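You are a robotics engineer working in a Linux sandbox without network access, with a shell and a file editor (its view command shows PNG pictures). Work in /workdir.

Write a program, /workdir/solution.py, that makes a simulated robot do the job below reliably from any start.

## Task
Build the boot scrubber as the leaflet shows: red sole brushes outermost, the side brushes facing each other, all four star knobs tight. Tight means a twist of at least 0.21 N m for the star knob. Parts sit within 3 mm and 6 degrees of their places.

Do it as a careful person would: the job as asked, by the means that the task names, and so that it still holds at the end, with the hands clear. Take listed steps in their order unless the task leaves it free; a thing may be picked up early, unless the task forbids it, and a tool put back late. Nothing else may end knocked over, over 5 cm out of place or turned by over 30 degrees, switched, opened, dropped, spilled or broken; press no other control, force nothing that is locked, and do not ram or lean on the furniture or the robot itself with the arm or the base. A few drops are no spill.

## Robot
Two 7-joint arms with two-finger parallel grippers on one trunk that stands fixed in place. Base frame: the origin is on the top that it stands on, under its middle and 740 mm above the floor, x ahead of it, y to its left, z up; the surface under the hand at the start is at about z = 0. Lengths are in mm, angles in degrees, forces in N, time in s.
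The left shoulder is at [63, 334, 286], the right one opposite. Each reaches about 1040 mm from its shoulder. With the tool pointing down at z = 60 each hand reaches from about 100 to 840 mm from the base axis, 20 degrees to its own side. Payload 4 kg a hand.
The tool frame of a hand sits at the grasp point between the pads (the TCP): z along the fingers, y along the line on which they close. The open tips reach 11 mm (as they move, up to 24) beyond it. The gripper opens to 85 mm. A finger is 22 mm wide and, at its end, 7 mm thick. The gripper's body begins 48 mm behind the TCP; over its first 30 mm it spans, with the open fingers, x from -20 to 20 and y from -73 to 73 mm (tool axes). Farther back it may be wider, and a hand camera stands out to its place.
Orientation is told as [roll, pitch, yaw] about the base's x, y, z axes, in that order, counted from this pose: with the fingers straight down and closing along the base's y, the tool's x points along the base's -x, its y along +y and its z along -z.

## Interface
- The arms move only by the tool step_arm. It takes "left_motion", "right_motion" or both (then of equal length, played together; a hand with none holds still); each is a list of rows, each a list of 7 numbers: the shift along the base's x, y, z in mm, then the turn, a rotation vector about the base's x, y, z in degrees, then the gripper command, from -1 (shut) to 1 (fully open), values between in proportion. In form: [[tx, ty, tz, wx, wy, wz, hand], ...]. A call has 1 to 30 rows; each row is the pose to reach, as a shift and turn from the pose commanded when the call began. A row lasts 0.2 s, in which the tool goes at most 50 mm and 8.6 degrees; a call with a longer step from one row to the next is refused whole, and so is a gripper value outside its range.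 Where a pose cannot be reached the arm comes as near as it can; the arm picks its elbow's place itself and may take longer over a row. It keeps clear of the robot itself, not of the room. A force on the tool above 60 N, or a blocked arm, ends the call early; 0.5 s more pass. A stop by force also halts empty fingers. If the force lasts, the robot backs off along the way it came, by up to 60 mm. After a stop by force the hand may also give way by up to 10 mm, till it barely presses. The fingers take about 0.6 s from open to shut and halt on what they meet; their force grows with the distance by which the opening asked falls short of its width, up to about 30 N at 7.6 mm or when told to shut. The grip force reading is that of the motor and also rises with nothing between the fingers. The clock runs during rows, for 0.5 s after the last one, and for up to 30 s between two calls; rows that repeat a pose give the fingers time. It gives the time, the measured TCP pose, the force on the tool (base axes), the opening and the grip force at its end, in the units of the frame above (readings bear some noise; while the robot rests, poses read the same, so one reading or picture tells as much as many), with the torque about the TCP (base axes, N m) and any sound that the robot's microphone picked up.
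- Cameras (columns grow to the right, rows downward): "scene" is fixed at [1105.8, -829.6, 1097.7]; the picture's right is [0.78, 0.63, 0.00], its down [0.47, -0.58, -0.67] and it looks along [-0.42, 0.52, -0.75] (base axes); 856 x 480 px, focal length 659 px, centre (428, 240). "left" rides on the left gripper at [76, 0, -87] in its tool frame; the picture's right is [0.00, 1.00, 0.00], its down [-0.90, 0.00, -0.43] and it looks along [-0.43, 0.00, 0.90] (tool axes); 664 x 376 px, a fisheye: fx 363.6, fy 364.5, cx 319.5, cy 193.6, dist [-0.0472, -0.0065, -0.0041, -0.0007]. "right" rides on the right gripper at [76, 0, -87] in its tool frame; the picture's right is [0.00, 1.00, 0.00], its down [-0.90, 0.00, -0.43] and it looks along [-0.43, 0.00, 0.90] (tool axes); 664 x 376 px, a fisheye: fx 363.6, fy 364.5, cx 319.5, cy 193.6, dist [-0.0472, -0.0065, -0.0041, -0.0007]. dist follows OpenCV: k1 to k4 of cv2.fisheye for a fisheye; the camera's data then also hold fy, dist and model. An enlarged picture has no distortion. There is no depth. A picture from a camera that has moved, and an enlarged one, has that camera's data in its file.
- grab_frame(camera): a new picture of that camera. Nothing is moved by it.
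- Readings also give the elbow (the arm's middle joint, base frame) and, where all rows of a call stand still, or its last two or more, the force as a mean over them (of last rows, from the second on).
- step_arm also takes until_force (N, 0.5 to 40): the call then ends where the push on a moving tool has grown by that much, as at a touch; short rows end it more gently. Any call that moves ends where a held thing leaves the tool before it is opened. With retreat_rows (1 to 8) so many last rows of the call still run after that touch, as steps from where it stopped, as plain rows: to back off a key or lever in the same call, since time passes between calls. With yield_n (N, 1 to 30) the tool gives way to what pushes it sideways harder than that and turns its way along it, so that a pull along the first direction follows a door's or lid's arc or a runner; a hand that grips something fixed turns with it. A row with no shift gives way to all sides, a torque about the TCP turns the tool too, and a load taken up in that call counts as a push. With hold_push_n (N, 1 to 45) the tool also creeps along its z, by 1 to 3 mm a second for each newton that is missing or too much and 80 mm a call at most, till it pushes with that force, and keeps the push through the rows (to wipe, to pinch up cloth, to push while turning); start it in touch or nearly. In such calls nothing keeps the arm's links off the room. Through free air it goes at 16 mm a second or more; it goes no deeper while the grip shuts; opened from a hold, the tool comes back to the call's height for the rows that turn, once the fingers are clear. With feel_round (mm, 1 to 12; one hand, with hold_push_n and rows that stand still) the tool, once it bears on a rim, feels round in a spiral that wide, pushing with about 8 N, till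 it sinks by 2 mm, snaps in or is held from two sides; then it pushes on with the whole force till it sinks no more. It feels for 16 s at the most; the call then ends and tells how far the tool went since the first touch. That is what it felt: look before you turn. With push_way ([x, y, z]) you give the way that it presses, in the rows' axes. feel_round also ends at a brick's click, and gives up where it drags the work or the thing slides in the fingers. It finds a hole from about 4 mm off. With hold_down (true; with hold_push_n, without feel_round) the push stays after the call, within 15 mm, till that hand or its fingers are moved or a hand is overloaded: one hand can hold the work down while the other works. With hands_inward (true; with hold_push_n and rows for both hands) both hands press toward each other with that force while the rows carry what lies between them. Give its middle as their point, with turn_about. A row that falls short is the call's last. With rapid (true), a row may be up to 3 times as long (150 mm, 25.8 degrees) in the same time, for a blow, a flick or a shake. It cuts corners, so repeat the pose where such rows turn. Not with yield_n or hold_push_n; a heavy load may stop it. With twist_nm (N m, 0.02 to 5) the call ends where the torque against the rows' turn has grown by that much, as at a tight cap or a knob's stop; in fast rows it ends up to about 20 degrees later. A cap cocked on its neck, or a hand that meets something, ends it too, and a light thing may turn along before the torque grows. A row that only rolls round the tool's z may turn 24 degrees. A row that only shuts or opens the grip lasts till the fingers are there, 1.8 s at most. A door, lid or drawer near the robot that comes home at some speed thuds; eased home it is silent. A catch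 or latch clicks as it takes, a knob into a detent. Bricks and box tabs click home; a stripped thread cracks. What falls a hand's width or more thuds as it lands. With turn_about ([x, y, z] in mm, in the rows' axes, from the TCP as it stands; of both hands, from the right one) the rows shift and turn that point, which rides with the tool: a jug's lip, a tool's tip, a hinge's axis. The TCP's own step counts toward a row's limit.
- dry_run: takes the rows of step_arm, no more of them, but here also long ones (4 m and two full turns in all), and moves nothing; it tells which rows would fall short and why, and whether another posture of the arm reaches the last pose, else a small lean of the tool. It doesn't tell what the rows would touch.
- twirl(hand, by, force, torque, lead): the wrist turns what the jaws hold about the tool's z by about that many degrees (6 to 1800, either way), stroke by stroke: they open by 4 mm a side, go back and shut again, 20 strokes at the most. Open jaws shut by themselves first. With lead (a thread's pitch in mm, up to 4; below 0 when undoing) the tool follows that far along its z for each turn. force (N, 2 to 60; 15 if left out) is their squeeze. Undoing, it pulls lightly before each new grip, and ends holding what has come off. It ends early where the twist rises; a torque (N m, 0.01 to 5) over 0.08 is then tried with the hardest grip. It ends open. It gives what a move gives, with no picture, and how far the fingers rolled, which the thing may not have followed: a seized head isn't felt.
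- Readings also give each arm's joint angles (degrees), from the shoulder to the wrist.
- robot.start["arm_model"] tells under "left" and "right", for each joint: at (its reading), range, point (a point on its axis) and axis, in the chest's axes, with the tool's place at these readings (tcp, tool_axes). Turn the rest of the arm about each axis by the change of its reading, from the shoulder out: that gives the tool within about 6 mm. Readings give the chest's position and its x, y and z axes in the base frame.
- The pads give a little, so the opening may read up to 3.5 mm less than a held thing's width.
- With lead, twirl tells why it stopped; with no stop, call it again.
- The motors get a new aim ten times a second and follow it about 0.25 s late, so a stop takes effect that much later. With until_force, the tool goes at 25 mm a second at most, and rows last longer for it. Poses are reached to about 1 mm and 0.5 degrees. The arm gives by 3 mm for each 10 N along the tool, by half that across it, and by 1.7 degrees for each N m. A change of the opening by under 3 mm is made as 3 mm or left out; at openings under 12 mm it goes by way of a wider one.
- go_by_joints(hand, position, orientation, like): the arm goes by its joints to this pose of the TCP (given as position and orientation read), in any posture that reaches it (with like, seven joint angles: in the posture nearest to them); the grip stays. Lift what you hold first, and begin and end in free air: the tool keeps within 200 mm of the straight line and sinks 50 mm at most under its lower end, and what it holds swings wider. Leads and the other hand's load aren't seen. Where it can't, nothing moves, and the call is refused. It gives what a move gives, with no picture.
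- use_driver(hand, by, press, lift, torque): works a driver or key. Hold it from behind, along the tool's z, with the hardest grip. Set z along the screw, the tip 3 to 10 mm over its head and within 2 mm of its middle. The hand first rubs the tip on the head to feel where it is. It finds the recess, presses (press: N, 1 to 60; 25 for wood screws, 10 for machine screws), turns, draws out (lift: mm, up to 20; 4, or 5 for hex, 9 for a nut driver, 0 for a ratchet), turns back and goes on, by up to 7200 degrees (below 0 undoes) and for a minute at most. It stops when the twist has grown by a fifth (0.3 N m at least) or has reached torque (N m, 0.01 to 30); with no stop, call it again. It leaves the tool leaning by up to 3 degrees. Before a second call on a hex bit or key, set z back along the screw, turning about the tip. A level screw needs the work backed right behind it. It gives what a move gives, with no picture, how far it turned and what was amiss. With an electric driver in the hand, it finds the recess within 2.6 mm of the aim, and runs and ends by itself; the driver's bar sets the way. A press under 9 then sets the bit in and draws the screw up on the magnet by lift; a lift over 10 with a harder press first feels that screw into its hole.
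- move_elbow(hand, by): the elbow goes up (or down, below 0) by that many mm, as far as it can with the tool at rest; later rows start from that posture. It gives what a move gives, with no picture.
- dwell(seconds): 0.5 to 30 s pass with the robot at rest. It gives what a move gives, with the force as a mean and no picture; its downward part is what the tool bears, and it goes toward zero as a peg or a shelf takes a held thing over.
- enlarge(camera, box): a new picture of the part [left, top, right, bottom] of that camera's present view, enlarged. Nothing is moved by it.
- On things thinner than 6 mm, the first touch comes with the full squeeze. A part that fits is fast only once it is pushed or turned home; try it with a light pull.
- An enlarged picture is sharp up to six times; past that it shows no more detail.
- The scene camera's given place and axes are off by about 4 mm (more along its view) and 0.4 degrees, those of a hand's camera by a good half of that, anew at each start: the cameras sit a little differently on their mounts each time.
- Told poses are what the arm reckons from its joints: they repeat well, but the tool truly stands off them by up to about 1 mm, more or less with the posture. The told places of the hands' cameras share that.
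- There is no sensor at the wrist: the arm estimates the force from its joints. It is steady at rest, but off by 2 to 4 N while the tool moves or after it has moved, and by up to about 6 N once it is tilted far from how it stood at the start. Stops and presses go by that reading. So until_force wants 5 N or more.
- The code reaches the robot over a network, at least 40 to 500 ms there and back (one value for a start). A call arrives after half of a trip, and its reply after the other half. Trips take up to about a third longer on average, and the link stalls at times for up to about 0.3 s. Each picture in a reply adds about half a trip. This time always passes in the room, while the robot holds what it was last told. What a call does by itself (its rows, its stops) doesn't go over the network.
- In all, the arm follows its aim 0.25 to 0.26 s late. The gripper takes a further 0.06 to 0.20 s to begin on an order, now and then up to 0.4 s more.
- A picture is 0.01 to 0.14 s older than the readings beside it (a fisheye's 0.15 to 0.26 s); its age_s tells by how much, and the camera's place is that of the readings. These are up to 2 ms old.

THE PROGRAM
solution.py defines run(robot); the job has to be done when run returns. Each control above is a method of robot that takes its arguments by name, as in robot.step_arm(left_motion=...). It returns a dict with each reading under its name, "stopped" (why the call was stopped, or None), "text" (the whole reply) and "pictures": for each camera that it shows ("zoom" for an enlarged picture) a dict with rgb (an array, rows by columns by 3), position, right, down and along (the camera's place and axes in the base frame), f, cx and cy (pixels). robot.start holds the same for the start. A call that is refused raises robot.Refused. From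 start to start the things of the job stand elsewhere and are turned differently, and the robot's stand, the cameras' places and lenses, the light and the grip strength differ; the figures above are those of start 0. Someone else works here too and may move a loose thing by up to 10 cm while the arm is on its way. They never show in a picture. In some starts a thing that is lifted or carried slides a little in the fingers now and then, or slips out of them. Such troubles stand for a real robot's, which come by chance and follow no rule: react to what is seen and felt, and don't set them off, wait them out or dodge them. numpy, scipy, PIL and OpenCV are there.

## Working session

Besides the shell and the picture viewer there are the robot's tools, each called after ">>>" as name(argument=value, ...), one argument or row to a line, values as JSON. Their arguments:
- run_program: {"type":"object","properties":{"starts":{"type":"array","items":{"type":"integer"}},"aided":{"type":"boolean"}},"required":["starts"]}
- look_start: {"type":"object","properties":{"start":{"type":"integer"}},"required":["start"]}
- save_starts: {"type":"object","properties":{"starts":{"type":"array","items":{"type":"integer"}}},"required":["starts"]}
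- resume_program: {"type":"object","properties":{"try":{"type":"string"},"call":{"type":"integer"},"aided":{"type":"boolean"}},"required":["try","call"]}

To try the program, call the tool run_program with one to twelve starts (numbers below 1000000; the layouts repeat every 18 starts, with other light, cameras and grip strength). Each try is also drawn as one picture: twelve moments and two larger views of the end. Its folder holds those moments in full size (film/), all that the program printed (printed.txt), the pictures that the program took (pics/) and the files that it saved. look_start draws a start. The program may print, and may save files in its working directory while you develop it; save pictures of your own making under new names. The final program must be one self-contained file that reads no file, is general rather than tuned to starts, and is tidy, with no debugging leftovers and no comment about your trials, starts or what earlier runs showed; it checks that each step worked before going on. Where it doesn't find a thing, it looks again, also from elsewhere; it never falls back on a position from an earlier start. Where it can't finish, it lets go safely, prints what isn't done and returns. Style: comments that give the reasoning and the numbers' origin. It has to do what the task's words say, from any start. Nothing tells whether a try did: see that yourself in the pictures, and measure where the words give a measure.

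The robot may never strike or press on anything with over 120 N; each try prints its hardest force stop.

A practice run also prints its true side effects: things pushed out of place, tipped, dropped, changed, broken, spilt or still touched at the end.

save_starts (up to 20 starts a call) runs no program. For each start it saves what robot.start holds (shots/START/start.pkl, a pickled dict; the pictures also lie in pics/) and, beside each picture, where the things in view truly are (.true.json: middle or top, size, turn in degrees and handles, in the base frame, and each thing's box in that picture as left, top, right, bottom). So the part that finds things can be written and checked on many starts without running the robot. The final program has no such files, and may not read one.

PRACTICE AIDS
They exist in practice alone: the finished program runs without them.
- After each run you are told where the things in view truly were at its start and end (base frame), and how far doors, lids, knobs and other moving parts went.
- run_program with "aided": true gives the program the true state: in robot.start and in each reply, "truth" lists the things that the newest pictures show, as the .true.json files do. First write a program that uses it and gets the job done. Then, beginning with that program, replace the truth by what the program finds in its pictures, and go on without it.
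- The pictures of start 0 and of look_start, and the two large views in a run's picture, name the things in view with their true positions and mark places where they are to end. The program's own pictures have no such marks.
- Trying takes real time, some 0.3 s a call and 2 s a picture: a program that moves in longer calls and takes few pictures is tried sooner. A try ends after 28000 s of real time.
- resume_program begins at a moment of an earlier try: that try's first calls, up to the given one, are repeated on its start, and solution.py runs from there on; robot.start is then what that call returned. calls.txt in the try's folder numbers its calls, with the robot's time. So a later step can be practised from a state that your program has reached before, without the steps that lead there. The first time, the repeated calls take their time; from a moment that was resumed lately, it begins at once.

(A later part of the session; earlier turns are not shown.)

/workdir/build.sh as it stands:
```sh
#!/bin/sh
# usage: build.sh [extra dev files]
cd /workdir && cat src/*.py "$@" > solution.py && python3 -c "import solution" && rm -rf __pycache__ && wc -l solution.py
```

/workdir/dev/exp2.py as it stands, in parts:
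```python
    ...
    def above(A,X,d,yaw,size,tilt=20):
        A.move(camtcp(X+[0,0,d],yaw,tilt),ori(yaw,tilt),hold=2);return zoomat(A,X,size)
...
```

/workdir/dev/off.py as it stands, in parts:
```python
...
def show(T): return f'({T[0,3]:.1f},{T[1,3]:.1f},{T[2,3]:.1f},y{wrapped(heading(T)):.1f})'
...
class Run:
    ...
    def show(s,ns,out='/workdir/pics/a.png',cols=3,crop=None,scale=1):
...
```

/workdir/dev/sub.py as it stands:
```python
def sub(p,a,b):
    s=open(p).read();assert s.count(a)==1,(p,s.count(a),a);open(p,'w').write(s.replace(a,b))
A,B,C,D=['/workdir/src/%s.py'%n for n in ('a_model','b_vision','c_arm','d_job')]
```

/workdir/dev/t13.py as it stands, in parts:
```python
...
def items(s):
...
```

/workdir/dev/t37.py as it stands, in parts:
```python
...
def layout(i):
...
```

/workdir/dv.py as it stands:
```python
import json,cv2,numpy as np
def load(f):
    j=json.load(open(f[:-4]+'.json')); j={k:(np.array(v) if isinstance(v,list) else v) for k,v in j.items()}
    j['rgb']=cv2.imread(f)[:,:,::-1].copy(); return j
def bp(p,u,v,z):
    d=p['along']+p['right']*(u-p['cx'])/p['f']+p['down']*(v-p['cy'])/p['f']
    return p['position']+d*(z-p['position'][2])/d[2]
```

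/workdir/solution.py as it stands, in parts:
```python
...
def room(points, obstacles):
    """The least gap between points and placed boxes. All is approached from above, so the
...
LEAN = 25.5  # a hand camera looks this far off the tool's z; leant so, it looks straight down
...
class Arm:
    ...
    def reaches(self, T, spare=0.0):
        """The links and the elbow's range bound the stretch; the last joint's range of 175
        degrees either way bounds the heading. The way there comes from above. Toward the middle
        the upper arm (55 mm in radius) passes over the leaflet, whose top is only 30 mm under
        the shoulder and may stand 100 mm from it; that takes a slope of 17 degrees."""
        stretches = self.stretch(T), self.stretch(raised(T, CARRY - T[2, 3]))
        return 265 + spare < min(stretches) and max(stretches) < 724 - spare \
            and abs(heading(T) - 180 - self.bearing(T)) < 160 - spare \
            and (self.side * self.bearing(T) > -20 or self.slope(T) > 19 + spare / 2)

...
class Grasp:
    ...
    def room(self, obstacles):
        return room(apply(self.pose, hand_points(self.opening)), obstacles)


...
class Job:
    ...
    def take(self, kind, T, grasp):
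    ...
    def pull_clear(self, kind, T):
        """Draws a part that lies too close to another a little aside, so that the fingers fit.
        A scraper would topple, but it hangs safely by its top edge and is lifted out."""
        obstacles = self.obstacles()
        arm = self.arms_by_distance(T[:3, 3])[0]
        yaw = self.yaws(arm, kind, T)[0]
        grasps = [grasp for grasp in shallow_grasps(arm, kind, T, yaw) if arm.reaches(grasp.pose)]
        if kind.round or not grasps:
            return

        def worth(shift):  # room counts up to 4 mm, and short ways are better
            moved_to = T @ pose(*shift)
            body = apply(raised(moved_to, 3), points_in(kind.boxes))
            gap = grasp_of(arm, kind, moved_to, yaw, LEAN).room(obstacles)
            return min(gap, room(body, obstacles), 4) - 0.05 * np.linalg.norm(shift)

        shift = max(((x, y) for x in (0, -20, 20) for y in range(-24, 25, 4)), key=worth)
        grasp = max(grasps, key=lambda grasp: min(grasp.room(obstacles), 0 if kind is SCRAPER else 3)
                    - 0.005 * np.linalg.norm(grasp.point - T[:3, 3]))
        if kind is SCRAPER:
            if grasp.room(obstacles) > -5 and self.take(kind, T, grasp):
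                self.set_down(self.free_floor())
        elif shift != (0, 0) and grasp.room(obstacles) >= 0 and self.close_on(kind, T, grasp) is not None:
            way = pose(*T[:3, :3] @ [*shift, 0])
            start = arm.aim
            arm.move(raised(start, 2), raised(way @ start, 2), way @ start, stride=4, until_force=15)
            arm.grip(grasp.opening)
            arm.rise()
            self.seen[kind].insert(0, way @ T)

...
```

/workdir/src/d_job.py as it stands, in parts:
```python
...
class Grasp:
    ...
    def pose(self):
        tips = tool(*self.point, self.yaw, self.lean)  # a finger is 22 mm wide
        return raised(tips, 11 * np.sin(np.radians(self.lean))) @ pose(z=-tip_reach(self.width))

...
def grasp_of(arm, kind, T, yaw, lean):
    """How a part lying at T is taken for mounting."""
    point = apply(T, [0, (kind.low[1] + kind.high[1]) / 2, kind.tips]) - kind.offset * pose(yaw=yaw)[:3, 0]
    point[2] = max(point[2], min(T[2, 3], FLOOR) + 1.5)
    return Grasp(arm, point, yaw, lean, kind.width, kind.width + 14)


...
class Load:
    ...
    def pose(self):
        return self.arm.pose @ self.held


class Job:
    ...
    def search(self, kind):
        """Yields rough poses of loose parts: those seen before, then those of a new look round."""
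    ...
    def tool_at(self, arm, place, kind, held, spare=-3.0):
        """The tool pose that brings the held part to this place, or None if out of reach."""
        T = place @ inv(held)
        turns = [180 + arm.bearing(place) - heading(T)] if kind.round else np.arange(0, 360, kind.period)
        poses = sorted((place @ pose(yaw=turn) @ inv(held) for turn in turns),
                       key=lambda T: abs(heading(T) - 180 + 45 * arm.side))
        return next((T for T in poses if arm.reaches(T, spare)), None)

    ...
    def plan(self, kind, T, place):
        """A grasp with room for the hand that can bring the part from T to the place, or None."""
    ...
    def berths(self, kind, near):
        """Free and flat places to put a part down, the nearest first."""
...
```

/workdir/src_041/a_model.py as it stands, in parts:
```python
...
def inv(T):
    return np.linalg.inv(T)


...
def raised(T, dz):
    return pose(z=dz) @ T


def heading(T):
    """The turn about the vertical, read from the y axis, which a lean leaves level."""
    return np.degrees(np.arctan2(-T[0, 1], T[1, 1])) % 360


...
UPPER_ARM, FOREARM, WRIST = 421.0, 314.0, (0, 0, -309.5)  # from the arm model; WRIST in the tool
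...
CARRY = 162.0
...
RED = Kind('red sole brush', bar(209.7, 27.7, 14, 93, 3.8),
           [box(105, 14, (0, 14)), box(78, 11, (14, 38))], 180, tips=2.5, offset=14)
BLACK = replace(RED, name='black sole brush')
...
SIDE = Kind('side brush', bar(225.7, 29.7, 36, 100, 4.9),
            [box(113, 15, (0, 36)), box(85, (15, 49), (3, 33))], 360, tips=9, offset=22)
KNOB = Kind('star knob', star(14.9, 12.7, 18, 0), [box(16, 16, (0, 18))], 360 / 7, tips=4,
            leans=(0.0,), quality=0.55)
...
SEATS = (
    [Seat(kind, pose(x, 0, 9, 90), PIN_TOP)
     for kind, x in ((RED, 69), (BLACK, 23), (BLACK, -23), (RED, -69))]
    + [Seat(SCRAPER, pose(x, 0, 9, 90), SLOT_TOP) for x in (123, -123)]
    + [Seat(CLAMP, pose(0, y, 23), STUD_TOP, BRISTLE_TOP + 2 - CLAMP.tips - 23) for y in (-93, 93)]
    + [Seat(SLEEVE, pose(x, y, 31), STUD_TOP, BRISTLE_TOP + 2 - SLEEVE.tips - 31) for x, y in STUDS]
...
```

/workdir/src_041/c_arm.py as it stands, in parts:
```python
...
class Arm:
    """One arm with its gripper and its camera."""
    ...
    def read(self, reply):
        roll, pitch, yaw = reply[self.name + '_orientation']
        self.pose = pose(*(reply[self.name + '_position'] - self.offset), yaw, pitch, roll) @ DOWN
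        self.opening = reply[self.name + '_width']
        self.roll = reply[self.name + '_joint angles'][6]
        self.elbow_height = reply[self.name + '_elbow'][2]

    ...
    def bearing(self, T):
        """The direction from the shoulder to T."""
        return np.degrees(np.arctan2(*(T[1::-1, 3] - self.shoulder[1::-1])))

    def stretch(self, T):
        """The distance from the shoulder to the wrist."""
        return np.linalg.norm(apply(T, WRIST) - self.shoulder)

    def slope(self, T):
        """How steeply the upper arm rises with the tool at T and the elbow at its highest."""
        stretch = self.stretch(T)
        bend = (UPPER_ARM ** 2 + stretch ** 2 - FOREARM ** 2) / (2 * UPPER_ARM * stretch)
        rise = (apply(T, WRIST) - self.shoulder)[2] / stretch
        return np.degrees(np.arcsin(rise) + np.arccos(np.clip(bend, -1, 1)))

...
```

```bash
cd /workdir && python3 dev/t37.py; ls shots | head -50; ls shots/2 shots/2/pics; python3 - <<'E'
import json,glob
for i in range(18):
    t=json.load(open(glob.glob(f'/workdir/shots/{i}/pics/*scene*.true.json')[0]))['things']
    print(i,[(x['name'],x['centre'],x.get('yaw')) for x in t if 'plate' in x['name'] or 'leaf' in x['name']])
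print(set(x['name'] for x in t))
E
grep -l -i leaflet dev/*.py
```

```text
0 (537.0,-67.0,0.0,y1.0) #16:-99None>-,-99None>-,-99None>-,-99None>-
1 (496.0,-4.0,0.0,y2.0) 
2 (615.0,-12.0,0.0,y2.0) #4:0l33>l33,0l33>l33 #14:2l0>l0,2l0>l0,2l0>l0,2l0>l0 #16:-99None>-,-99None>-,-99None>-,-99None>-
3 (570.0,40.0,0.0,y1.0) #16:-99None>-,-99None>-,-99None>-,-99None>-
4 (491.0,-10.0,0.0,y5.0) 
5 (458.0,45.0,0.0,y0.0) 
6 (465.0,-6.0,0.0,y-4.0) 
7 (516.0,-10.0,0.0,y-6.0) #16:-4l0>-,-4l0>-,-4l0>-,-4l0>-
8 (513.0,-13.0,0.0,y-2.0) #16:-4l0>-,-4l0>-,-4l0>-,-4l0>-
9 (466.0,-17.0,0.0,y-2.0) 
10 (511.0,-23.0,0.0,y1.0) #16:-99None>-,-99None>-,-99None>-,-99None>-
11 (513.0,34.0,0.0,y2.0) 
12 (524.0,-17.0,0.0,y0.0) #16:-99None>-,-99None>-,-99None>-,-99None>-
13 (570.0,-53.0,0.0,y-1.0) #16:-99None>-,-99None>-,-99None>-,-99None>-
14 (504.0,50.0,0.0,y-1.0) 
15 (559.0,-12.0,0.0,y-2.0) #16:-99None>-,-99None>-,-99None>-,-99None>-
16 (513.0,-9.0,0.0,y-5.0) #16:-2l0>-,-2l0>-,-2l0>-,-2l0>-
17 (576.0,-8.0,0.0,y-4.0) #16:-99None>-,-99None>-,-99None>-,-99None>-
0
1
10
11
12
13
14
15
16
17
2
3
4
5
6
7
8
9
shots/2:
pics
start.pkl

shots/2/pics:
000_left.json
000_left.png
000_left.true.json
000_right.json
000_right.png
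000_right.true.json
000_scene.json
000_scene.png
000_scene.true.json
0 [('scrubber plate', [537.0, -67.0, 53.0], 91.0)]
1 [('scrubber plate', [496.0, -4.0, 53.0], 92.0)]
2 [('scrubber plate', [615.0, -12.0, 53.0], 92.0)]
3 [('scrubber plate', [570.0, 40.0, 53.0], 91.0)]
4 [('scrubber plate', [491.0, -10.0, 53.0], 95.0)]
5 [('scrubber plate', [458.0, 45.0, 53.0], 90.0)]
6 [('scrubber plate', [465.0, -6.0, 53.0], 86.0)]
7 [('scrubber plate', [516.0, -10.0, 53.0], 84.0)]
8 [('scrubber plate', [513.0, -13.0, 53.0], -92.0)]
9 [('scrubber plate', [466.0, -17.0, 53.0], 88.0)]
10 [('scrubber plate', [511.0, -23.0, 53.0], 91.0)]
11 [('scrubber plate', [513.0, 34.0, 53.0], 92.0)]
12 [('scrubber plate', [524.0, -17.0, 53.0], 90.0)]
13 [('scrubber plate', [570.0, -53.0, 53.0], 89.0)]
14 [('scrubber plate', [504.0, 50.0, 53.0], 89.0)]
15 [('scrubber plate', [559.0, -12.0, 53.0], 88.0)]
16 [('scrubber plate', [513.0, -9.0, 53.0], 85.0)]
17 [('scrubber plate', [576.0, -8.0, 53.0], 86.0)]
{'red sole brush', 'star knob', 'scraper bar', 'black sole brush', 'clamp bar', 'spacer sleeve', 'scrubber plate', 'side brush'}
dev/el.py
```

View /workdir/shots/2/pics/000_scene.png

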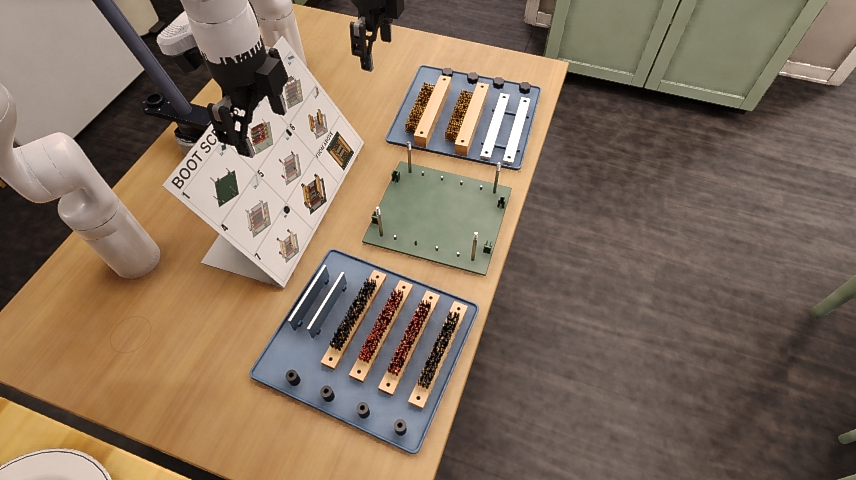

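```bash
cd /workdir && cat dev/el.py; ls dev; cat dev/off.py
```

```text
import sys,re,glob,numpy as np
# least clearance of the upper arm to the leaflet's top edge (worst-case place), elbow moves, leaning
for d in sorted(glob.glob('runs/'+sys.argv[1]+'*')):
    best=[];n=0;L=open(d+'/log.txt').read()
    for l in L.split('\n'):
        m=re.match(r'\s+(\d+) (\w+) ([lr]) t .* el \[([^\]]*)\] sl (-?\d+)',l)
        if not m: continue
        n+=m[2]=='move_';s=1 if m[3]=='l' else -1;e=np.array(eval(m[4]));S=np.array([62,332*s,286.])
        pts=S+np.linspace(0,1,40)[:,None]*(e-S);q=np.clip(pts,[140,-280,0],[250,280,255])
        best.append((round(np.linalg.norm(pts-q,axis=1).min()),int(m[1]),m[3],round(e[2]),int(m[5])))
    print(d[5:],'elbow moves',n,'leant',L.count('leant'),'refused',L.count('REFUSED'),sorted(best)[:3])
_drop.py
_resume.py
ba.py
debug.py
el.py
ends.py
exp1.py
exp2.py
kn.py
lib0.py
m.py
mkresume.py
ms.py
off.py
seq.py
src_v2
stop6.py
sub.py
t1.py
t10.py
t11.py
t12.py
t13.py
t14.py
t15.py
t16.py
t17.py
t18.py
t19.py
t2.py
t20.py
t21.py
t22.py
t23.py
t24.py
t25.py
t26.py
t27.py
t28.py
t29.py
t3.py
t30.py
t31.py
t32.py
t33.py
t34.py
t35.py
t36.py
t37.py
t4.py
t5.py
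t6.py
t7.py
t8.py
t9.py
x_drop.py
x_elbow.py
x_fall.py
x_fall2.py
x_fall3.py
x_fall4.py
x_force.py
x_knob.py
x_stray.py
import sys,glob,time,json,pickle;sys.path.insert(0,'/workdir')
from dv import load
exec(open('/workdir/src/a_model.py').read()+open('/workdir/src/b_vision.py').read())
np.set_printoptions(precision=2,suppress=True,linewidth=170)
def show(T): return f'({T[0,3]:.1f},{T[1,3]:.1f},{T[2,3]:.1f},y{wrapped(heading(T)):.1f})'
def overlay(p,items,name):
    im=np.ascontiguousarray(p.image.clip(0,255).astype(np.uint8)[:,:,::-1])
    for T,e in items:
        P=apply(T,e[:,:3])
        for uv in p.project(P)[p.shows(P)]: cv2.circle(im,(int(uv[0]*16),int(uv[1]*16)),10,(0,255,0),-1,cv2.LINE_AA,4)
    cv2.imwrite(name,im)
CORR={'3R':[1.69,1.28,2.71,-.05,.18,-.13],'3L':[-1.5,.67,.85,0,-.1,-.11],'0R':[3.01,-1.64,1.09,-.08,-.35,.04],'0L':[.3,0,-.42,-.23,.45,.17],'6R':[-.78,.57,-1.53,.03,.12,-.39],'6L':[-3.13,.53,6.8,0,.17,-.16]}
def pic(f,corr=np.zeros(6),opening=85):
    s=load(f);h=told_camera(s)@inv(CAMERA)
    return Picture(s,motion(np.array(corr,float)),placed(h,finger_boxes(opening),1.5))
import os
class Run:
    def __init__(s,name):
        s.d=glob.glob(f'/workdir/runs/{name}')[0];s.pics,s.held=pickle.load(open(s.d+'/dbg.pkl','rb'))[:2]
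        s.files=sorted(glob.glob(s.d+'/pics/*zoom.png'),key=lambda f:int(os.path.basename(f).split('_')[0]))
        s.files=s.files[len(s.files)-len(s.pics):]
    def i(s,n): return [p[0] for p in s.pics].index(n)
    def file(s,n): return s.files[s.i(n)]
    def pic(s,n):
        _,name,corr,hand,w=s.pics[s.i(n)]
        p=Picture(load(s.file(n)),corr,placed(hand,finger_boxes(w),1.5));p.hand=hand;return p
    def part(s,n):
        h=[h for h in s.held if h[0]==n][0];return {k.name:k for k in (RED,BLACK,SCRAPER,CLAMP,SLEEVE,SIDE,KNOB)}[h[1]],s.pics[s.i(n)][3]@h[2],h[3]
    def show(s,ns,out='/workdir/pics/a.png',cols=3,crop=None,scale=1):
        ims=[]
        for n in ns:
            try:
                k,T,P=s.part(n);overlay(s.pic(n),[(T,k.edges)],'/tmp/o.png');im=cv2.imread('/tmp/o.png')
            except IndexError: im=cv2.imread(s.file(n))
            if crop: im=im[crop[1]:crop[3],crop[0]:crop[2]]
            im=cv2.resize(im,None,fx=scale,fy=scale,interpolation=cv2.INTER_CUBIC if scale>1 else cv2.INTER_AREA);cv2.putText(im,str(n),(5,22),0,.8,(0,255,255),2);ims.append(im)
        while len(ims)%cols: ims.append(0*ims[0])
        cv2.imwrite(out,np.vstack([np.hstack(ims[j:j+cols]) for j in range(0,len(ims),cols)]))
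```

```bash
cd /workdir && cat > dev/t38.py <<'E'
exec(open('/workdir/dev/t37.py').read().split("if __name__")[0])
def clear(arm,T):
    b=arm.bearing(T@pose(*WRIST));e=arm.shoulder+pose(yaw=b,pitch=-arm.slope(T))[:3,0]*UPPER_ARM
    pts=arm.shoulder+np.linspace(0,1,60)[:,None]*(e-arm.shoulder);q=np.clip(pts,[140,-280,0],[250,280,255])
    return np.linalg.norm(pts-q,axis=1).min()
old=Arm.reaches
def new(self,T,spare=0.0):
    stretches = self.stretch(T), self.stretch(raised(T, CARRY - T[2, 3]))
    return 265 + spare < min(stretches) and max(stretches) < 724 - spare \
        and abs(heading(T) - 180 - self.bearing(T)) < 160 - spare \
        and (self.side * self.bearing(T@pose(*WRIST)) > -20 + spare/2 or self.slope(T) > 19 + spare / 2)
def desc(j,kind,T,place):
    g=j.plan(kind,T,place)
    if g is None: return '-'
    G=j.tool_at(g.arm,place,kind,inv(g.pose)@T)
    return f'{g.arm.name[0]}{g.lean:.0f}/y{heading(G):.0f}/c{min(clear(g.arm,G),clear(g.arm,g.pose)):.0f}/s{max(g.arm.stretch(G),g.arm.stretch(raised(G,CARRY-G[2,3]))):.0f}'
if __name__=='__main__':
  for i in range(18):
    j,parts=layout(i);out=[]
    for k,s in enumerate(SEATS):
        r=[]
        for f in (old,new):
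            Arm.reaches=f
            r.append(sorted(set(desc(j,s.kind,T,j.plate@s.pose) for T in parts[s.kind])))
        lo=min([int(re.search(r'/c(\d+)',d)[1]) for d in r[0]+r[1] if d!='-']+[99])
        if r[0]!=r[1] or lo<66: out.append(f'   #{k}: {r[0]} -> {r[1] if r[0]!=r[1] else "same"}')
    print(i,show(j.plate));print('\n'.join(out))
E
python3 dev/t38.py
```

```text
0 (537.0,-67.0,0.0,y1.0)

1 (496.0,-4.0,0.0,y2.0)

2 (615.0,-12.0,0.0,y2.0)
   #4: ['l33/y92/c66/s704'] -> ['r33/y272/c65/s712']
3 (570.0,40.0,0.0,y1.0)

4 (491.0,-10.0,0.0,y5.0)

5 (458.0,45.0,0.0,y0.0)

6 (465.0,-6.0,0.0,y-4.0)

7 (516.0,-10.0,0.0,y-6.0)

8 (513.0,-13.0,0.0,y-2.0)

9 (466.0,-17.0,0.0,y-2.0)

10 (511.0,-23.0,0.0,y1.0)

11 (513.0,34.0,0.0,y2.0)

12 (524.0,-17.0,0.0,y0.0)

13 (570.0,-53.0,0.0,y-1.0)

14 (504.0,50.0,0.0,y-1.0)

15 (559.0,-12.0,0.0,y-2.0)

16 (513.0,-9.0,0.0,y-5.0)

17 (576.0,-8.0,0.0,y-4.0)
```

```bash
cd /workdir && cat > dev/t39.py <<'E'
exec(open('/workdir/dev/t38.py').read().split("if __name__=='__main__':\n  for i in range(18):\n    j,parts=layout(i);out=[]\n    for k,s in enumerate(SEATS):\n        r=[]")[0])
Arm.reaches=new if len(sys.argv)<2 else old
def routes(j,kind,T,place):
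    if j.plan(kind,T,place): return 'd'
    if kind.round:
        for b in j.berths(kind,place):
            if j.plan(kind,b,place) and j.plan(kind,T,b): return 'b'
    return '-'
for i in range(18):
    j,parts=layout(i);P=j.plate.copy();bad=defaultdict(list)
    for dx,dy in ((0,0),(6,0),(-6,0),(0,6),(0,-6),(12,0),(25,0)):
        j.plate=pose(dx,dy)@P;j.done=[]
        j.vacated=[pose(dx,dy)@T for k in (RED,BLACK,SIDE) for T in parts[k]]
        for k,s in enumerate(SEATS):
            r=''.join(routes(j,s.kind,pose(dx,dy)@T,j.plate@s.pose) for T in parts[s.kind])
            if '-' in r: bad[k].append(f'{dx},{dy}:{r}')
            j.done.append(s)
    print(i,show(P),dict(bad),flush=True)
E
time python3 dev/t39.py
```

```text
0 (537.0,-67.0,0.0,y1.0) {}
1 (496.0,-4.0,0.0,y2.0) {}
2 (615.0,-12.0,0.0,y2.0) {14: ['6,0:----', '12,0:----', '25,0:----'], 16: ['6,0:----', '12,0:----', '25,0:----']}
3 (570.0,40.0,0.0,y1.0) {}
4 (491.0,-10.0,0.0,y5.0) {}
5 (458.0,45.0,0.0,y0.0) {}
6 (465.0,-6.0,0.0,y-4.0) {}
7 (516.0,-10.0,0.0,y-6.0) {}
8 (513.0,-13.0,0.0,y-2.0) {}
9 (466.0,-17.0,0.0,y-2.0) {}
10 (511.0,-23.0,0.0,y1.0) {}
11 (513.0,34.0,0.0,y2.0) {}
12 (524.0,-17.0,0.0,y0.0) {}
13 (570.0,-53.0,0.0,y-1.0) {14: ['25,0:----']}
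14 (504.0,50.0,0.0,y-1.0) {}
15 (559.0,-12.0,0.0,y-2.0) {}
16 (513.0,-9.0,0.0,y-5.0) {}
17 (576.0,-8.0,0.0,y-4.0) {}
real	3m40.765s
user	3m36.472s
sys	0m0.223s
```

```bash
cd /workdir; md5sum solution.py; diff -r src src_041 | head -30; ls runs | grep -E "start(2|20|38|56|74|110|128)$"; for d in $(ls runs | grep -E "start(2|20|38|56|74|110|128)$"); do echo $d; ls runs/$d | tr '\n' ' '; echo; grep -i -m3 "plate" runs/$d/log.txt 2>/dev/null | head -4; done
```

```text
c53afe35afaf343f55b7784816dbb5d5  solution.py
diff -r src/d_job.py src_041/d_job.py
640,641c640
<         studs hold it to 1 mm, and off them it stands 10 mm high; the limit lies between. The
<         edges round an empty seat may match half of the outline, but not the colours."""
---
>         studs hold it to 1 mm, and off them it stands 10 mm high; the limit lies between."""
646d644
<         studs = placed(self.plate, STUD_BOXES, 1.0)
649,651c647,649
<             T, quality = best_fit(picture.behind(studs), around(place), kind.edges, spread)
<             off = np.abs(steps_of(inv(place) @ T)[:3]).max()
<             if quality > 0.62 and off < 4.5 and looks_like(picture, kind, T):
---
>             picture = picture.behind(placed(self.plate, STUD_BOXES, 1.0))
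>             T, quality = best_fit(picture, around(place), kind.edges, spread)
>             if quality > 0.5 and np.abs(steps_of(inv(place) @ T)[:3]).max() < 4.5:
006_start2
007_start2
012_start2
013_start2
016_start20
018_start38
019_start56
024_start74
027_start110
041_start128
006_start2
calls.txt dbg.pkl film.png log.txt printed.txt solution.py 
   find_plate [] -> None plate <613.7 -12.1 0.0 r0.0 p0.0 y2.0> 
   IN_HAND red sole brush pic36 change [-0.36 -0.86 -0.    0.    0.    0.01] on plate <39.1 -300.5 5.0 r0.0 p0.0 y84.4> q [1.   0.43]
   measure_plate [pic39] -> None plate <615.0 -13.0 -0.0 r-0.0 p-0.0 y1.9> 
007_start2
calls.txt dbg.pkl film.png log.txt printed.txt solution.py 
   find_plate [] -> None pic7 plate <613.4 -12.2 0.0 r0.0 p0.0 y2.1>  
   HELD red sole brush pic40 slide [ 0.1  0.  -0.6  0.  -0.3 -0. ] on plate <1.8 -4.7 161.4 r-0.4 p-0.4 y90.0> q [0.99 0.43] w 27.9
   measure_plate [pic40] -> None pic40 plate <614.7 -12.7 -0.0 r0.0 p0.0 y1.6>  
012_start2
calls.txt dbg.pkl film.png log.txt printed.txt solution.py 
   find_plate [] -> None pic9 plate <613.8 -11.8 0.0 r0.0 p0.0 y2.0>   
   HELD red sole brush pic42 slide [ 0.2 -0.  -1.1  0.  -0.5  0. ] on plate <0.5 -4.5 161.0 r-0.4 p-0.6 y89.9> q [0.99 0.43] w 27.9
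   measure_plate [pic42] -> True pic42 plate <615.0 -12.9 -0.0 r-0.0 p-0.0 y2.2>   
013_start2
calls.txt dbg.pkl film.png log.txt printed.txt solution.py 
   find_plate [] -> None pic7 plate <614.0 -11.9 0.0 r0.0 p0.0 y2.0>   
016_start20
calls.txt dbg.pkl film.png log.txt printed.txt solution.py 
   find_plate [] -> None pic7 plate <614.1 -15.2 0.0 r0.0 p0.0 y1.8>   
   HELD red sole brush pic41 slide [ 0.5 -0.1 -1.6  0.  -0.3  0.1] on plate <1.1 -4.7 158.9 r-0.0 p-0.2 y89.8> q [0.95 0.46] w 27.9
   measure_plate [pic41] -> True pic41 plate <614.9 -13.5 -0.9 r-0.0 p0.0 y1.9>   
018_start38
calls.txt dbg.pkl film.png log.txt printed.txt solution.py 
   fit_plate [pic7] -> [<618.0 -11.7 2.8 r0.1 p-0.4 y2.0> 0.99 0.94] pic7    
   find_plate [] -> None pic7 plate <618.0 -11.7 0.0 r0.0 p0.0 y2.0>   
   fit_plate [pic9] -> [<616.6 -10.3 1.8 r0.2 p-0.3 y2.1> 0.99 0.84] pic9    
019_start56
calls.txt dbg.pkl film.png log.txt printed.txt solution.py 
   fit_plate [pic7] -> [<613.7 -15.5 2.2 r0.0 p0.2 y1.8> 1.00 0.93] pic7    
   find_plate [] -> None pic7 plate <613.7 -15.5 0.0 r0.0 p0.0 y1.8>   
   fit_plate [pic9] -> [<613.4 -14.3 3.1 r0.0 p0.2 y1.8> 0.96 0.86] pic9    
024_start74
calls.txt dbg.pkl film.png log.txt printed.txt solution.py 
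   fit_plate [pic10] -> [<617.2 -9.9 -3.5 r0.0 p-0.2 y1.8> 1.00 0.96] pic10    
   find_plate [] -> None pic10 plate <617.2 -9.9 0.0 r0.0 p0.0 y1.8>   
   fit_plate [pic13] -> [<617.0 -10.8 -4.3 r0.0 p-0.2 y1.9> 0.95 0.84] pic13    
027_start110
calls.txt film film.png pics printed.txt solution.py 
041_start128
calls.txt film film.png pics printed.txt solution.py 
```

```bash
cd /workdir && cat > dev/t40.py <<'E'
exec(open('/workdir/dev/t37.py').read().split("if __name__")[0])
for i in (2,13,17,3):
    j,parts=layout(i)
    for k in (14,15,16,17):
        place=j.plate@SEATS[k].pose;o=[]
        for arm in j.arms:
            G=grasp_of(arm,KNOB,place,180+arm.bearing(place),0).pose
            o.append(f'{arm.name[0]} seat {arm.stretch(G):.1f} carry {arm.stretch(raised(G,CARRY-G[2,3])):.1f} slope {arm.slope(G):.1f} bear {arm.bearing(G):.1f}')
        print(i,k,o)
E
python3 dev/t40.py; python3 - <<'E'
import pickle
s=pickle.load(open('/workdir/shots/2/start.pkl','rb'))
for k in ('left','right'):
    m=s['arm_model'][k]
    print(k,m if not isinstance(m,dict) else {a:b for a,b in m.items()})
print(s['chest position'] if 'chest position' in s else [k for k in s])
E
```

```text
2 14 ['r seat 786.3 carry 794.3 slope 10.8 bear 32.5', 'l seat 711.9 carry 720.7 slope 24.4 bear -20.6']
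2 15 ['r seat 626.1 carry 636.1 slope 40.4 bear 42.0', 'l seat 538.3 carry 549.8 slope 51.6 bear -29.2']
2 16 ['r seat 712.2 carry 721.0 slope 24.3 bear 19.1', 'l seat 800.7 carry 808.6 slope 10.6 bear -33.2']
2 17 ['r seat 530.0 carry 541.8 slope 52.5 bear 25.8', 'l seat 651.2 carry 660.8 slope 36.6 bear -43.7']
13 14 ['r seat 729.0 carry 737.6 slope 18.0 bear 31.1', 'l seat 693.5 carry 702.6 slope 28.9 bear -25.5']
13 15 ['r seat 574.0 carry 584.8 slope 47.3 bear 42.1', 'l seat 523.8 carry 535.7 slope 53.2 bear -35.0']
13 16 ['r seat 652.0 carry 661.6 slope 36.5 bear 16.7', 'l seat 787.5 carry 795.5 slope 10.8 bear -38.1']
13 17 ['r seat 472.3 carry 485.5 slope 58.9 bear 24.5', 'l seat 643.0 carry 652.8 slope 37.9 bear -49.3']
17 14 ['r seat 758.5 carry 766.7 slope 11.2 bear 33.2', 'l seat 687.5 carry 696.6 slope 30.2 bear -22.1']
17 15 ['r seat 615.1 carry 625.3 slope 42.0 bear 44.9', 'l seat 507.2 carry 519.5 slope 55.1 bear -29.4']
17 16 ['r seat 665.1 carry 674.5 slope 34.3 bear 20.0', 'l seat 764.6 carry 772.8 slope 11.1 bear -35.7']
17 17 ['r seat 495.5 carry 508.0 slope 56.4 bear 30.0', 'l seat 607.7 carry 618.0 slope 43.0 bear -46.0']
3 14 ['r seat 779.7 carry 787.7 slope 10.9 bear 37.4', 'l seat 655.8 carry 665.3 slope 35.9 bear -17.8']
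3 15 ['r seat 633.5 carry 643.4 slope 39.3 bear 48.5', 'l seat 477.6 carry 490.6 slope 58.3 bear -26.0']
3 16 ['r seat 688.2 carry 697.3 slope 30.0 bear 24.5', 'l seat 735.7 carry 744.2 slope 11.6 bear -31.9']
3 17 ['r seat 516.7 carry 528.8 slope 54.0 bear 33.8', 'l seat 582.5 carry 593.2 slope 46.2 bear -43.1']
left {'at': [15.64, 22.25, -23.01, 80.2, 8.67, 79.29, 141.29], 'range': [[-175.0, 175.0], [-126.0, 126.0], [-175.0, 175.0], [2.0, 145.0], [-175.0, 175.0], [-117.0, 117.0], [-175.0, 175.0]], 'point': [[60.0, 330.0, -128.3], [61.4, 335.2, 0.0], [139.9, 319.8, 194.8], [212.8, 293.3, 390.4], [368.8, 160.2, 352.6], [449.9, 95.0, 332.9], [449.8, 94.8, 165.5]], 'axis': [[0.0, 0.0, -1.0], [0.2696, 0.963, 0.0], [0.3646, -0.1021, 0.9256], [0.5966, 0.7888, -0.148], [0.7666, -0.6146, -0.1858], [0.6256, 0.7802, 0.0002], [0.0001, 0.0002, -1.0]], 'slides': [False, False, False, False, False, False, False], 'tcp': [449.8, 94.9, 23.4], 'tool_axes': [[-1.0, 0.0001, -0.0001], [0.0001, 1.0, 0.0002], [0.0001, 0.0002, -1.0]]}
right {'at': [-34.71, 19.69, -74.46, 84.4, 18.94, 90.07, 141.18], 'range': [[-175.0, 175.0], [-126.0, 126.0], [-175.0, 175.0], [2.0, 145.0], [-175.0, 175.0], [-117.0, 117.0], [-175.0, 175.0]], 'point': [[60.0, -330.0, -128.3], [56.9, -334.4, 0.0], [111.6, -380.0, 198.1], [166.1, -415.7, 398.3], [324.7, -280.4, 400.8], [407.2, -213.9, 401.0], [407.2, -213.7, 233.5]], 'axis': [[0.0, 0.0, 1.0], [0.5694, 0.8221, 0.0], [-0.277, 0.1918, -0.9415], [-0.5931, 0.7368, 0.3246], [-0.7794, -0.6265, -0.0021], [-0.6265, 0.7794, 0.0], [-0.0008, -0.0006, 1.0]], 'slides': [False, False, False, False, False, False, False], 'tcp': [407.3, -213.6, 91.5], 'tool_axes': [[-1.0, 0.0004, -0.0008], [0.0004, 1.0, 0.0006], [0.0008, 0.0006, -1.0]]}
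[-0.1, -0.0, 285.8]
```

```bash
cd /workdir && python3 - <<'E'
exec(open('/workdir/dev/sub.py').read())
sub(C,'''        degrees either way bounds the heading. The way there comes from above. Toward the middle
        the upper arm (55 mm in radius) passes over the leaflet, whose top is only 30 mm under
        the shoulder and may stand 100 mm from it; that takes a slope of 17 degrees."""
        stretches = self.stretch(T), self.stretch(raised(T, CARRY - T[2, 3]))
''','''        degrees either way bounds the heading. The way there comes from above. With the wrist 20
        degrees inward, the upper arm (55 mm in radius) passes over the leaflet, whose top is only
        30 mm under the shoulder and may stand 100 mm from it; that takes a slope of 17 degrees."""
        stretches = self.stretch(T), self.stretch(raised(T, CARRY - T[2, 3]))
        inward = -self.side * self.bearing(T @ pose(*WRIST))
''')
sub(C,'''            and (self.side * self.bearing(T) > -20 or self.slope(T) > 19 + spare / 2)''',
'''            and (inward < 20 - spare / 2 or self.slope(T) > 19 + spare / 2)''')
sub(D,'''            if grasp.room(obstacles) > -5 and self.take(kind, T, grasp):
''','''            wedged = grasp_of(arm, kind, T, yaw, LEAN).room(obstacles) < 1.5
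            if wedged and grasp.room(obstacles) > -5 and self.take(kind, T, grasp):
''')
E
diff -r src src_041; ./build.sh; awk 'length>110' solution.py; python3 dev/t37.py; cat dev/debug.py | head -80
```

```text
diff -r src/c_arm.py src_041/c_arm.py
62,64c62,64
<         degrees either way bounds the heading. The way there comes from above. With the wrist 20
<         degrees inward, the upper arm (55 mm in radius) passes over the leaflet, whose top is only
<         30 mm under the shoulder and may stand 100 mm from it; that takes a slope of 17 degrees."""
---
>         degrees either way bounds the heading. The way there comes from above. Toward the middle
>         the upper arm (55 mm in radius) passes over the leaflet, whose top is only 30 mm under
>         the shoulder and may stand 100 mm from it; that takes a slope of 17 degrees."""
66d65
<         inward = -self.side * self.bearing(T @ pose(*WRIST))
69c68
<             and (inward < 20 - spare / 2 or self.slope(T) > 19 + spare / 2)
---
>             and (self.side * self.bearing(T) > -20 or self.slope(T) > 19 + spare / 2)
diff -r src/d_job.py src_041/d_job.py
397,398c397
<             wedged = grasp_of(arm, kind, T, yaw, LEAN).room(obstacles) < 1.5
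<             if wedged and grasp.room(obstacles) > -5 and self.take(kind, T, grasp):
---
>             if grasp.room(obstacles) > -5 and self.take(kind, T, grasp):
641,642c640
<         studs hold it to 1 mm, and off them it stands 10 mm high; the limit lies between. The
<         edges round an empty seat may match half of the outline, but not the colours."""
---
>         studs hold it to 1 mm, and off them it stands 10 mm high; the limit lies between."""
647d644
<         studs = placed(self.plate, STUD_BOXES, 1.0)
650,652c647,649
<             T, quality = best_fit(picture.behind(studs), around(place), kind.edges, spread)
<             off = np.abs(steps_of(inv(place) @ T)[:3]).max()
<             if quality > 0.62 and off < 4.5 and looks_like(picture, kind, T):
---
>             picture = picture.behind(placed(self.plate, STUD_BOXES, 1.0))
>             T, quality = best_fit(picture, around(place), kind.edges, spread)
>             if quality > 0.5 and np.abs(steps_of(inv(place) @ T)[:3]).max() < 4.5:
1453 solution.py
0 (537.0,-67.0,0.0,y1.0) #16:-99None>-,-99None>-,-99None>-,-99None>-
1 (496.0,-4.0,0.0,y2.0) 
2 (615.0,-12.0,0.0,y2.0) #14:2l0>l0,2l0>l0,2l0>l0,2l0>l0 #16:-99None>-,-99None>-,-99None>-,-99None>-
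3 (570.0,40.0,0.0,y1.0) #16:-99None>-,-99None>-,-99None>-,-99None>-
4 (491.0,-10.0,0.0,y5.0) 
5 (458.0,45.0,0.0,y0.0) 
6 (465.0,-6.0,0.0,y-4.0) 
7 (516.0,-10.0,0.0,y-6.0) #16:-4l0>-,-4l0>-,-4l0>-,-4l0>-
8 (513.0,-13.0,0.0,y-2.0) #16:-4l0>-,-4l0>-,-4l0>-,-4l0>-
9 (466.0,-17.0,0.0,y-2.0) 
10 (511.0,-23.0,0.0,y1.0) #16:-99None>-,-99None>-,-99None>-,-99None>-
11 (513.0,34.0,0.0,y2.0) 
12 (524.0,-17.0,0.0,y0.0) #16:-99None>-,-99None>-,-99None>-,-99None>-
13 (570.0,-53.0,0.0,y-1.0) #16:-99None>-,-99None>-,-99None>-,-99None>-
14 (504.0,50.0,0.0,y-1.0) 
15 (559.0,-12.0,0.0,y-2.0) #16:-99None>-,-99None>-,-99None>-,-99None>-
16 (513.0,-9.0,0.0,y-5.0) #16:-2l0>-,-2l0>-,-2l0>-,-2l0>-
17 (576.0,-8.0,0.0,y-4.0) #16:-99None>-,-99None>-,-99None>-,-99None>-


# ======== development only ========
import time as _time, traceback as _tb, pickle as _pk, inspect as _in_
np.set_printoptions(precision=2, suppress=True, linewidth=200)
_N = [0]; _CLOCK = [0]; _PICS = []; _HELD = []; _J = []; _STATES = {}; _ALL = []
def _log(*a):
    with open('log.txt', 'a') as f: print(*a, file=f)
def _s(v):
    if isinstance(v, np.ndarray) and v.shape == (4, 4):
        e = Rotation.from_matrix(v[:3, :3] if v[2, 2] > 0 else v[:3, :3] @ DOWN[:3, :3]).as_euler('xyz', degrees=True)
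        return '<%.1f %.1f %.1f r%.1f p%.1f y%.1f>' % (*v[:3, 3], *e)
    if isinstance(v, (Arm, Kind)): return v.name
    if isinstance(v, Seat): return f'{v.kind.name}#{SEATS.index(v)}'
    if isinstance(v, Grasp): return f'G({v.arm.name[0]} {v.point.round(1)} y{v.yaw:.0f} l{v.lean:.0f} w{v.width:.0f}/{v.opening:.0f})'
    if isinstance(v, Picture): return 'pic%s' % getattr(v, 'n', '')
    if isinstance(v, (list, tuple)): return '[' + ' '.join(_s(x) for x in v) + ']'
    if isinstance(v, float): return '%.2f' % v
    if isinstance(v, np.ndarray) and v.size > 12: return '..'
    if callable(v): return '-'
    return str(v)
class _Robot:
    def __init__(s, r): s._r = r; s.start = r.start; s.Refused = r.Refused
    def __getattr__(s, name):
        f = getattr(s._r, name)
        def g(**k):
            try: r = f(**k)
            except s.Refused as e: _log('      REFUSED', name, e); raise
            _N[0] += 1
            if 'clock' in r: _CLOCK[0] = r['clock']
            return r
        return g
_call = Arm.call
def _c(self, control, aim=None, **k):
    r = _call(self, control, aim, **k)
    g = lambda n: r[self.name + '_' + n]
    extra = [l for l in r['text'].split('\n') if l and not l.startswith(('left_', 'right_', 'chest', 'clock', 'left joints', 'right joints'))]
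    err = ''
    if aim is not None: d = steps_of(inv(aim) @ self.pose); err = 'err %s' % (aim[:3, :3] @ d[:3]).round(1)
    _log('     ', _N[0], control[:5], self.name[0], 't', r['clock'], _s(self.pose), err, 'F', g('ft_force'), g('torque'), 'w', g('width'), 'q7', int(g('joint angles')[6]), 'el', g('elbow'), 'sl %d' % self.slope(self.pose),
         {a: b for a, b in k.items() if 'motion' not in a and a != 'hand'} or '', extra or '')
    return r
Arm.call = _c
_look = Arm.look
def _l(self):
    p = _look(self); p.n = _N[0]; _PICS.append((p.n, self.name, self.correction, self.pose, self.opening)); _LAST[:] = [p]; return p
_LAST = []
Arm.look = _l
_BF = []
_bf = best_fit
def best_fit(*a):
    _BF[:] = _bf(*a); return tuple(_BF)
_watch = Job.watch
def _w(self, *a, **k):
    load = self.load
    try: return _watch(self, *a, **k)
    except Trouble as e: _log('  !! watch', e); raise
    finally:
        p = _LAST[0]; T = load.pose
        _log('   HELD', load.kind.name, _s(p), 'slide', steps_of(inv(load.first) @ load.held).round(1), 'on plate', _s(inv(self.plate) @ T), 'q', np.round(agreement(p, T, load.kind.edges), 2), 'w', load.arm.opening)
        _HELD.append((p.n, load.kind.name, load.held, self.plate))
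Job.watch = _w
def _state(j):
    return dict(plate=j.plate, corr=[a.correction for a in j.arms], offset=[a.offset.copy() for a in j.arms], command=[a.command for a in j.arms],
                seen={k.name: v[:] for k, v in j.seen.items()}, done=len(j.done), vacated=j.vacated[:])
def _wrap(name):
    f = getattr(Job, name)
    def w(self, *a, **k):
        if name == 'install': _STATES[_N[0]] = _state(self)
        if name in ('fetch', 'mount', 'calibrate', 'install', 'set_down', 'pull_clear'): _log('>>', name, _s(a), 'call', _N[0])
        try: r = f(self, *a, **k)
        except Trouble as e:
            if not hasattr(e, 'told'): e.told = 1; _log('  !!', name, e)
            raise
        if name == 'fit_plate': a = a[:1]
        if name == 'sinks': a = (a[1], steps_of(a[2])[[0, 1, 5]])
        if name not in ('fetch', 'mount', 'install', 'free_hands', 'set_down', 'pull_clear') and not (name == 'loose' and not r):
            _log('  ', name, _s(a), '->', _s(r), 'pic%s' % _LAST[0].n if _LAST else '', 'plate ' + _s(self.plate) if 'plate' in name and self.plate is not None and name != 'fit_plate' else '', 'corr %s' % steps_of(a[0].correction) if name == 'calibrate' else '', '', _s([steps_of(inv(self.plate @ a[0].pose) @ _BF[0]), _BF[1]]) if name in ('sits', 'see_knob') else '')
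        return r
    setattr(Job, name, w)
```

>>> run_program(
  starts=[128,146],
)

```text
start 128: the program ran to its end; ended at 2223 s after 964 calls; force stops 0; side effects: none; picture: runs/042_start128/film.png
truly, at the start (base frame, mm): scrubber plate middle [615.0, -12.0, 53.0], turned 92.0 degrees; red sole brush middle [662.0, -310.0, 24.0], turned 86.0 degrees; black sole brush middle [720.0, -314.0, 24.0], turned 86.0 degrees; black sole brush middle [546.0, -302.0, 24.0], turned 86.0 degrees; red sole brush middle [604.0, -306.0, 24.0], turned 86.0 degrees; scraper bar middle [490.0, -301.0, 27.0], turned 86.0 degrees; clamp bar middle [711.0, 288.0, 17.0], turned 93.0 degrees; side brush middle [581.0, 281.0, 23.0], turned 93.0 degrees; scraper bar middle [450.0, -298.0, 27.0], turned 86.0 degrees; clamp bar middle [657.0, 285.0, 17.0], turned 93.0 degrees; side brush middle [482.0, 275.0, 23.0], turned 93.0 degrees; spacer sleeve middle [702.0, -463.0, 20.0], turned 86.0 degrees; spacer sleeve middle [632.0, -458.0, 20.0], turned 86.0 degrees; spacer sleeve middle [563.0, -454.0, 20.0], turned 86.0 degrees; spacer sleeve middle [493.0, -449.0, 20.0], turned 86.0 degrees; star knob middle [692.0, 446.0, 14.0], turned 93.0 degrees
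truly, at the end (base frame, mm): scrubber plate middle [615.0, -11.0, 53.0], turned 92.0 degrees; red sole brush middle [684.0, -8.0, 28.0], turned 92.0 degrees; black sole brush middle [592.0, -11.0, 28.0], turned 92.0 degrees; black sole brush middle [638.0, -10.0, 28.0], turned 92.0 degrees; red sole brush middle [546.0, -13.0, 28.0], turned 92.0 degrees; scraper bar middle [738.0, -7.0, 31.0], turned 92.0 degrees; clamp bar middle [611.0, 82.0, 27.0], turned -178.0 degrees; side brush middle [617.0, -88.0, 79.0], turned 2.0 degrees; scraper bar middle [492.0, -15.0, 31.0], turned 92.0 degrees; clamp bar middle [619.0, -104.0, 27.0], turned -178.0 degrees; side brush middle [612.0, 65.0, 79.0], turned -178.0 degrees; spacer sleeve middle [718.0, -101.0, 46.0], turned -169.0 degrees; spacer sleeve middle [511.0, 79.0, 46.0], turned 33.0 degrees; spacer sleeve middle [712.0, 85.0, 46.0], turned 23.0 degrees; spacer sleeve middle [518.0, -107.0, 46.0], turned 18.0 degrees; star knob middle [512.0, 78.0, 106.0], turned -75.0 degrees
Part 5 of 18: the scraper bar isn't to be seen as it was taken.
Part 6 of 18: the scraper bar doesn't go in.
Part 6 of 18: the scraper bar doesn't go in.
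Part 17 of 18: the right hand ended 260 mm short (stopped in row 4 (right hand): the held thing left the tool; the commanded pose is now the measured one).
The boot scrubber is built.

start 146: the program ran to its end; ended at 1795 s after 793 calls; force stops 0; side effects: none; picture: runs/042_start146/film.png
truly, at the start (base frame, mm): scrubber plate middle [615.0, -11.0, 53.0], turned 92.0 degrees; red sole brush middle [662.0, -310.0, 24.0], turned 86.0 degrees; black sole brush middle [720.0, -314.0, 24.0], turned 86.0 degrees; black sole brush middle [546.0, -302.0, 24.0], turned 86.0 degrees; red sole brush middle [604.0, -306.0, 24.0], turned 86.0 degrees; scraper bar middle [490.0, -301.0, 27.0], turned 86.0 degrees; clamp bar middle [711.0, 289.0, 17.0], turned 93.0 degrees; side brush middle [581.0, 281.0, 23.0], turned 93.0 degrees; scraper bar middle [450.0, -298.0, 27.0], turned 86.0 degrees; clamp bar middle [657.0, 286.0, 17.0], turned 93.0 degrees; side brush middle [481.0, 275.0, 23.0], turned 93.0 degrees; spacer sleeve middle [702.0, -463.0, 20.0], turned 86.0 degrees; spacer sleeve middle [633.0, -458.0, 20.0], turned 86.0 degrees; spacer sleeve middle [563.0, -453.0, 20.0], turned 86.0 degrees; spacer sleeve middle [493.0, -449.0, 20.0], turned 86.0 degrees; star knob middle [692.0, 446.0, 14.0], turned 93.0 degrees
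truly, at the end (base frame, mm): scrubber plate middle [615.0, -11.0, 53.0], turned 92.0 degrees; red sole brush middle [546.0, -14.0, 28.0], turned 92.0 degrees; black sole brush middle [592.0, -12.0, 28.0], turned 92.0 degrees; black sole brush middle [639.0, -10.0, 28.0], turned 92.0 degrees; red sole brush middle [684.0, -9.0, 28.0], turned 92.0 degrees; scraper bar middle [492.0, -16.0, 31.0], turned 92.0 degrees; clamp bar middle [612.0, 82.0, 27.0], turned -178.0 degrees; side brush middle [618.0, -88.0, 79.0], turned 2.0 degrees; scraper bar middle [738.0, -7.0, 31.0], turned 92.0 degrees; clamp bar middle [619.0, -105.0, 27.0], turned -178.0 degrees; side brush middle [612.0, 65.0, 79.0], turned -178.0 degrees; spacer sleeve middle [718.0, -101.0, 46.0], turned 19.0 degrees; spacer sleeve middle [512.0, 78.0, 46.0], turned 33.0 degrees; spacer sleeve middle [712.0, 85.0, 46.0], turned 23.0 degrees; spacer sleeve middle [518.0, -107.0, 46.0], turned 17.0 degrees; star knob middle [518.0, -108.0, 106.0], turned -94.0 degrees
The boot scrubber is built.
```

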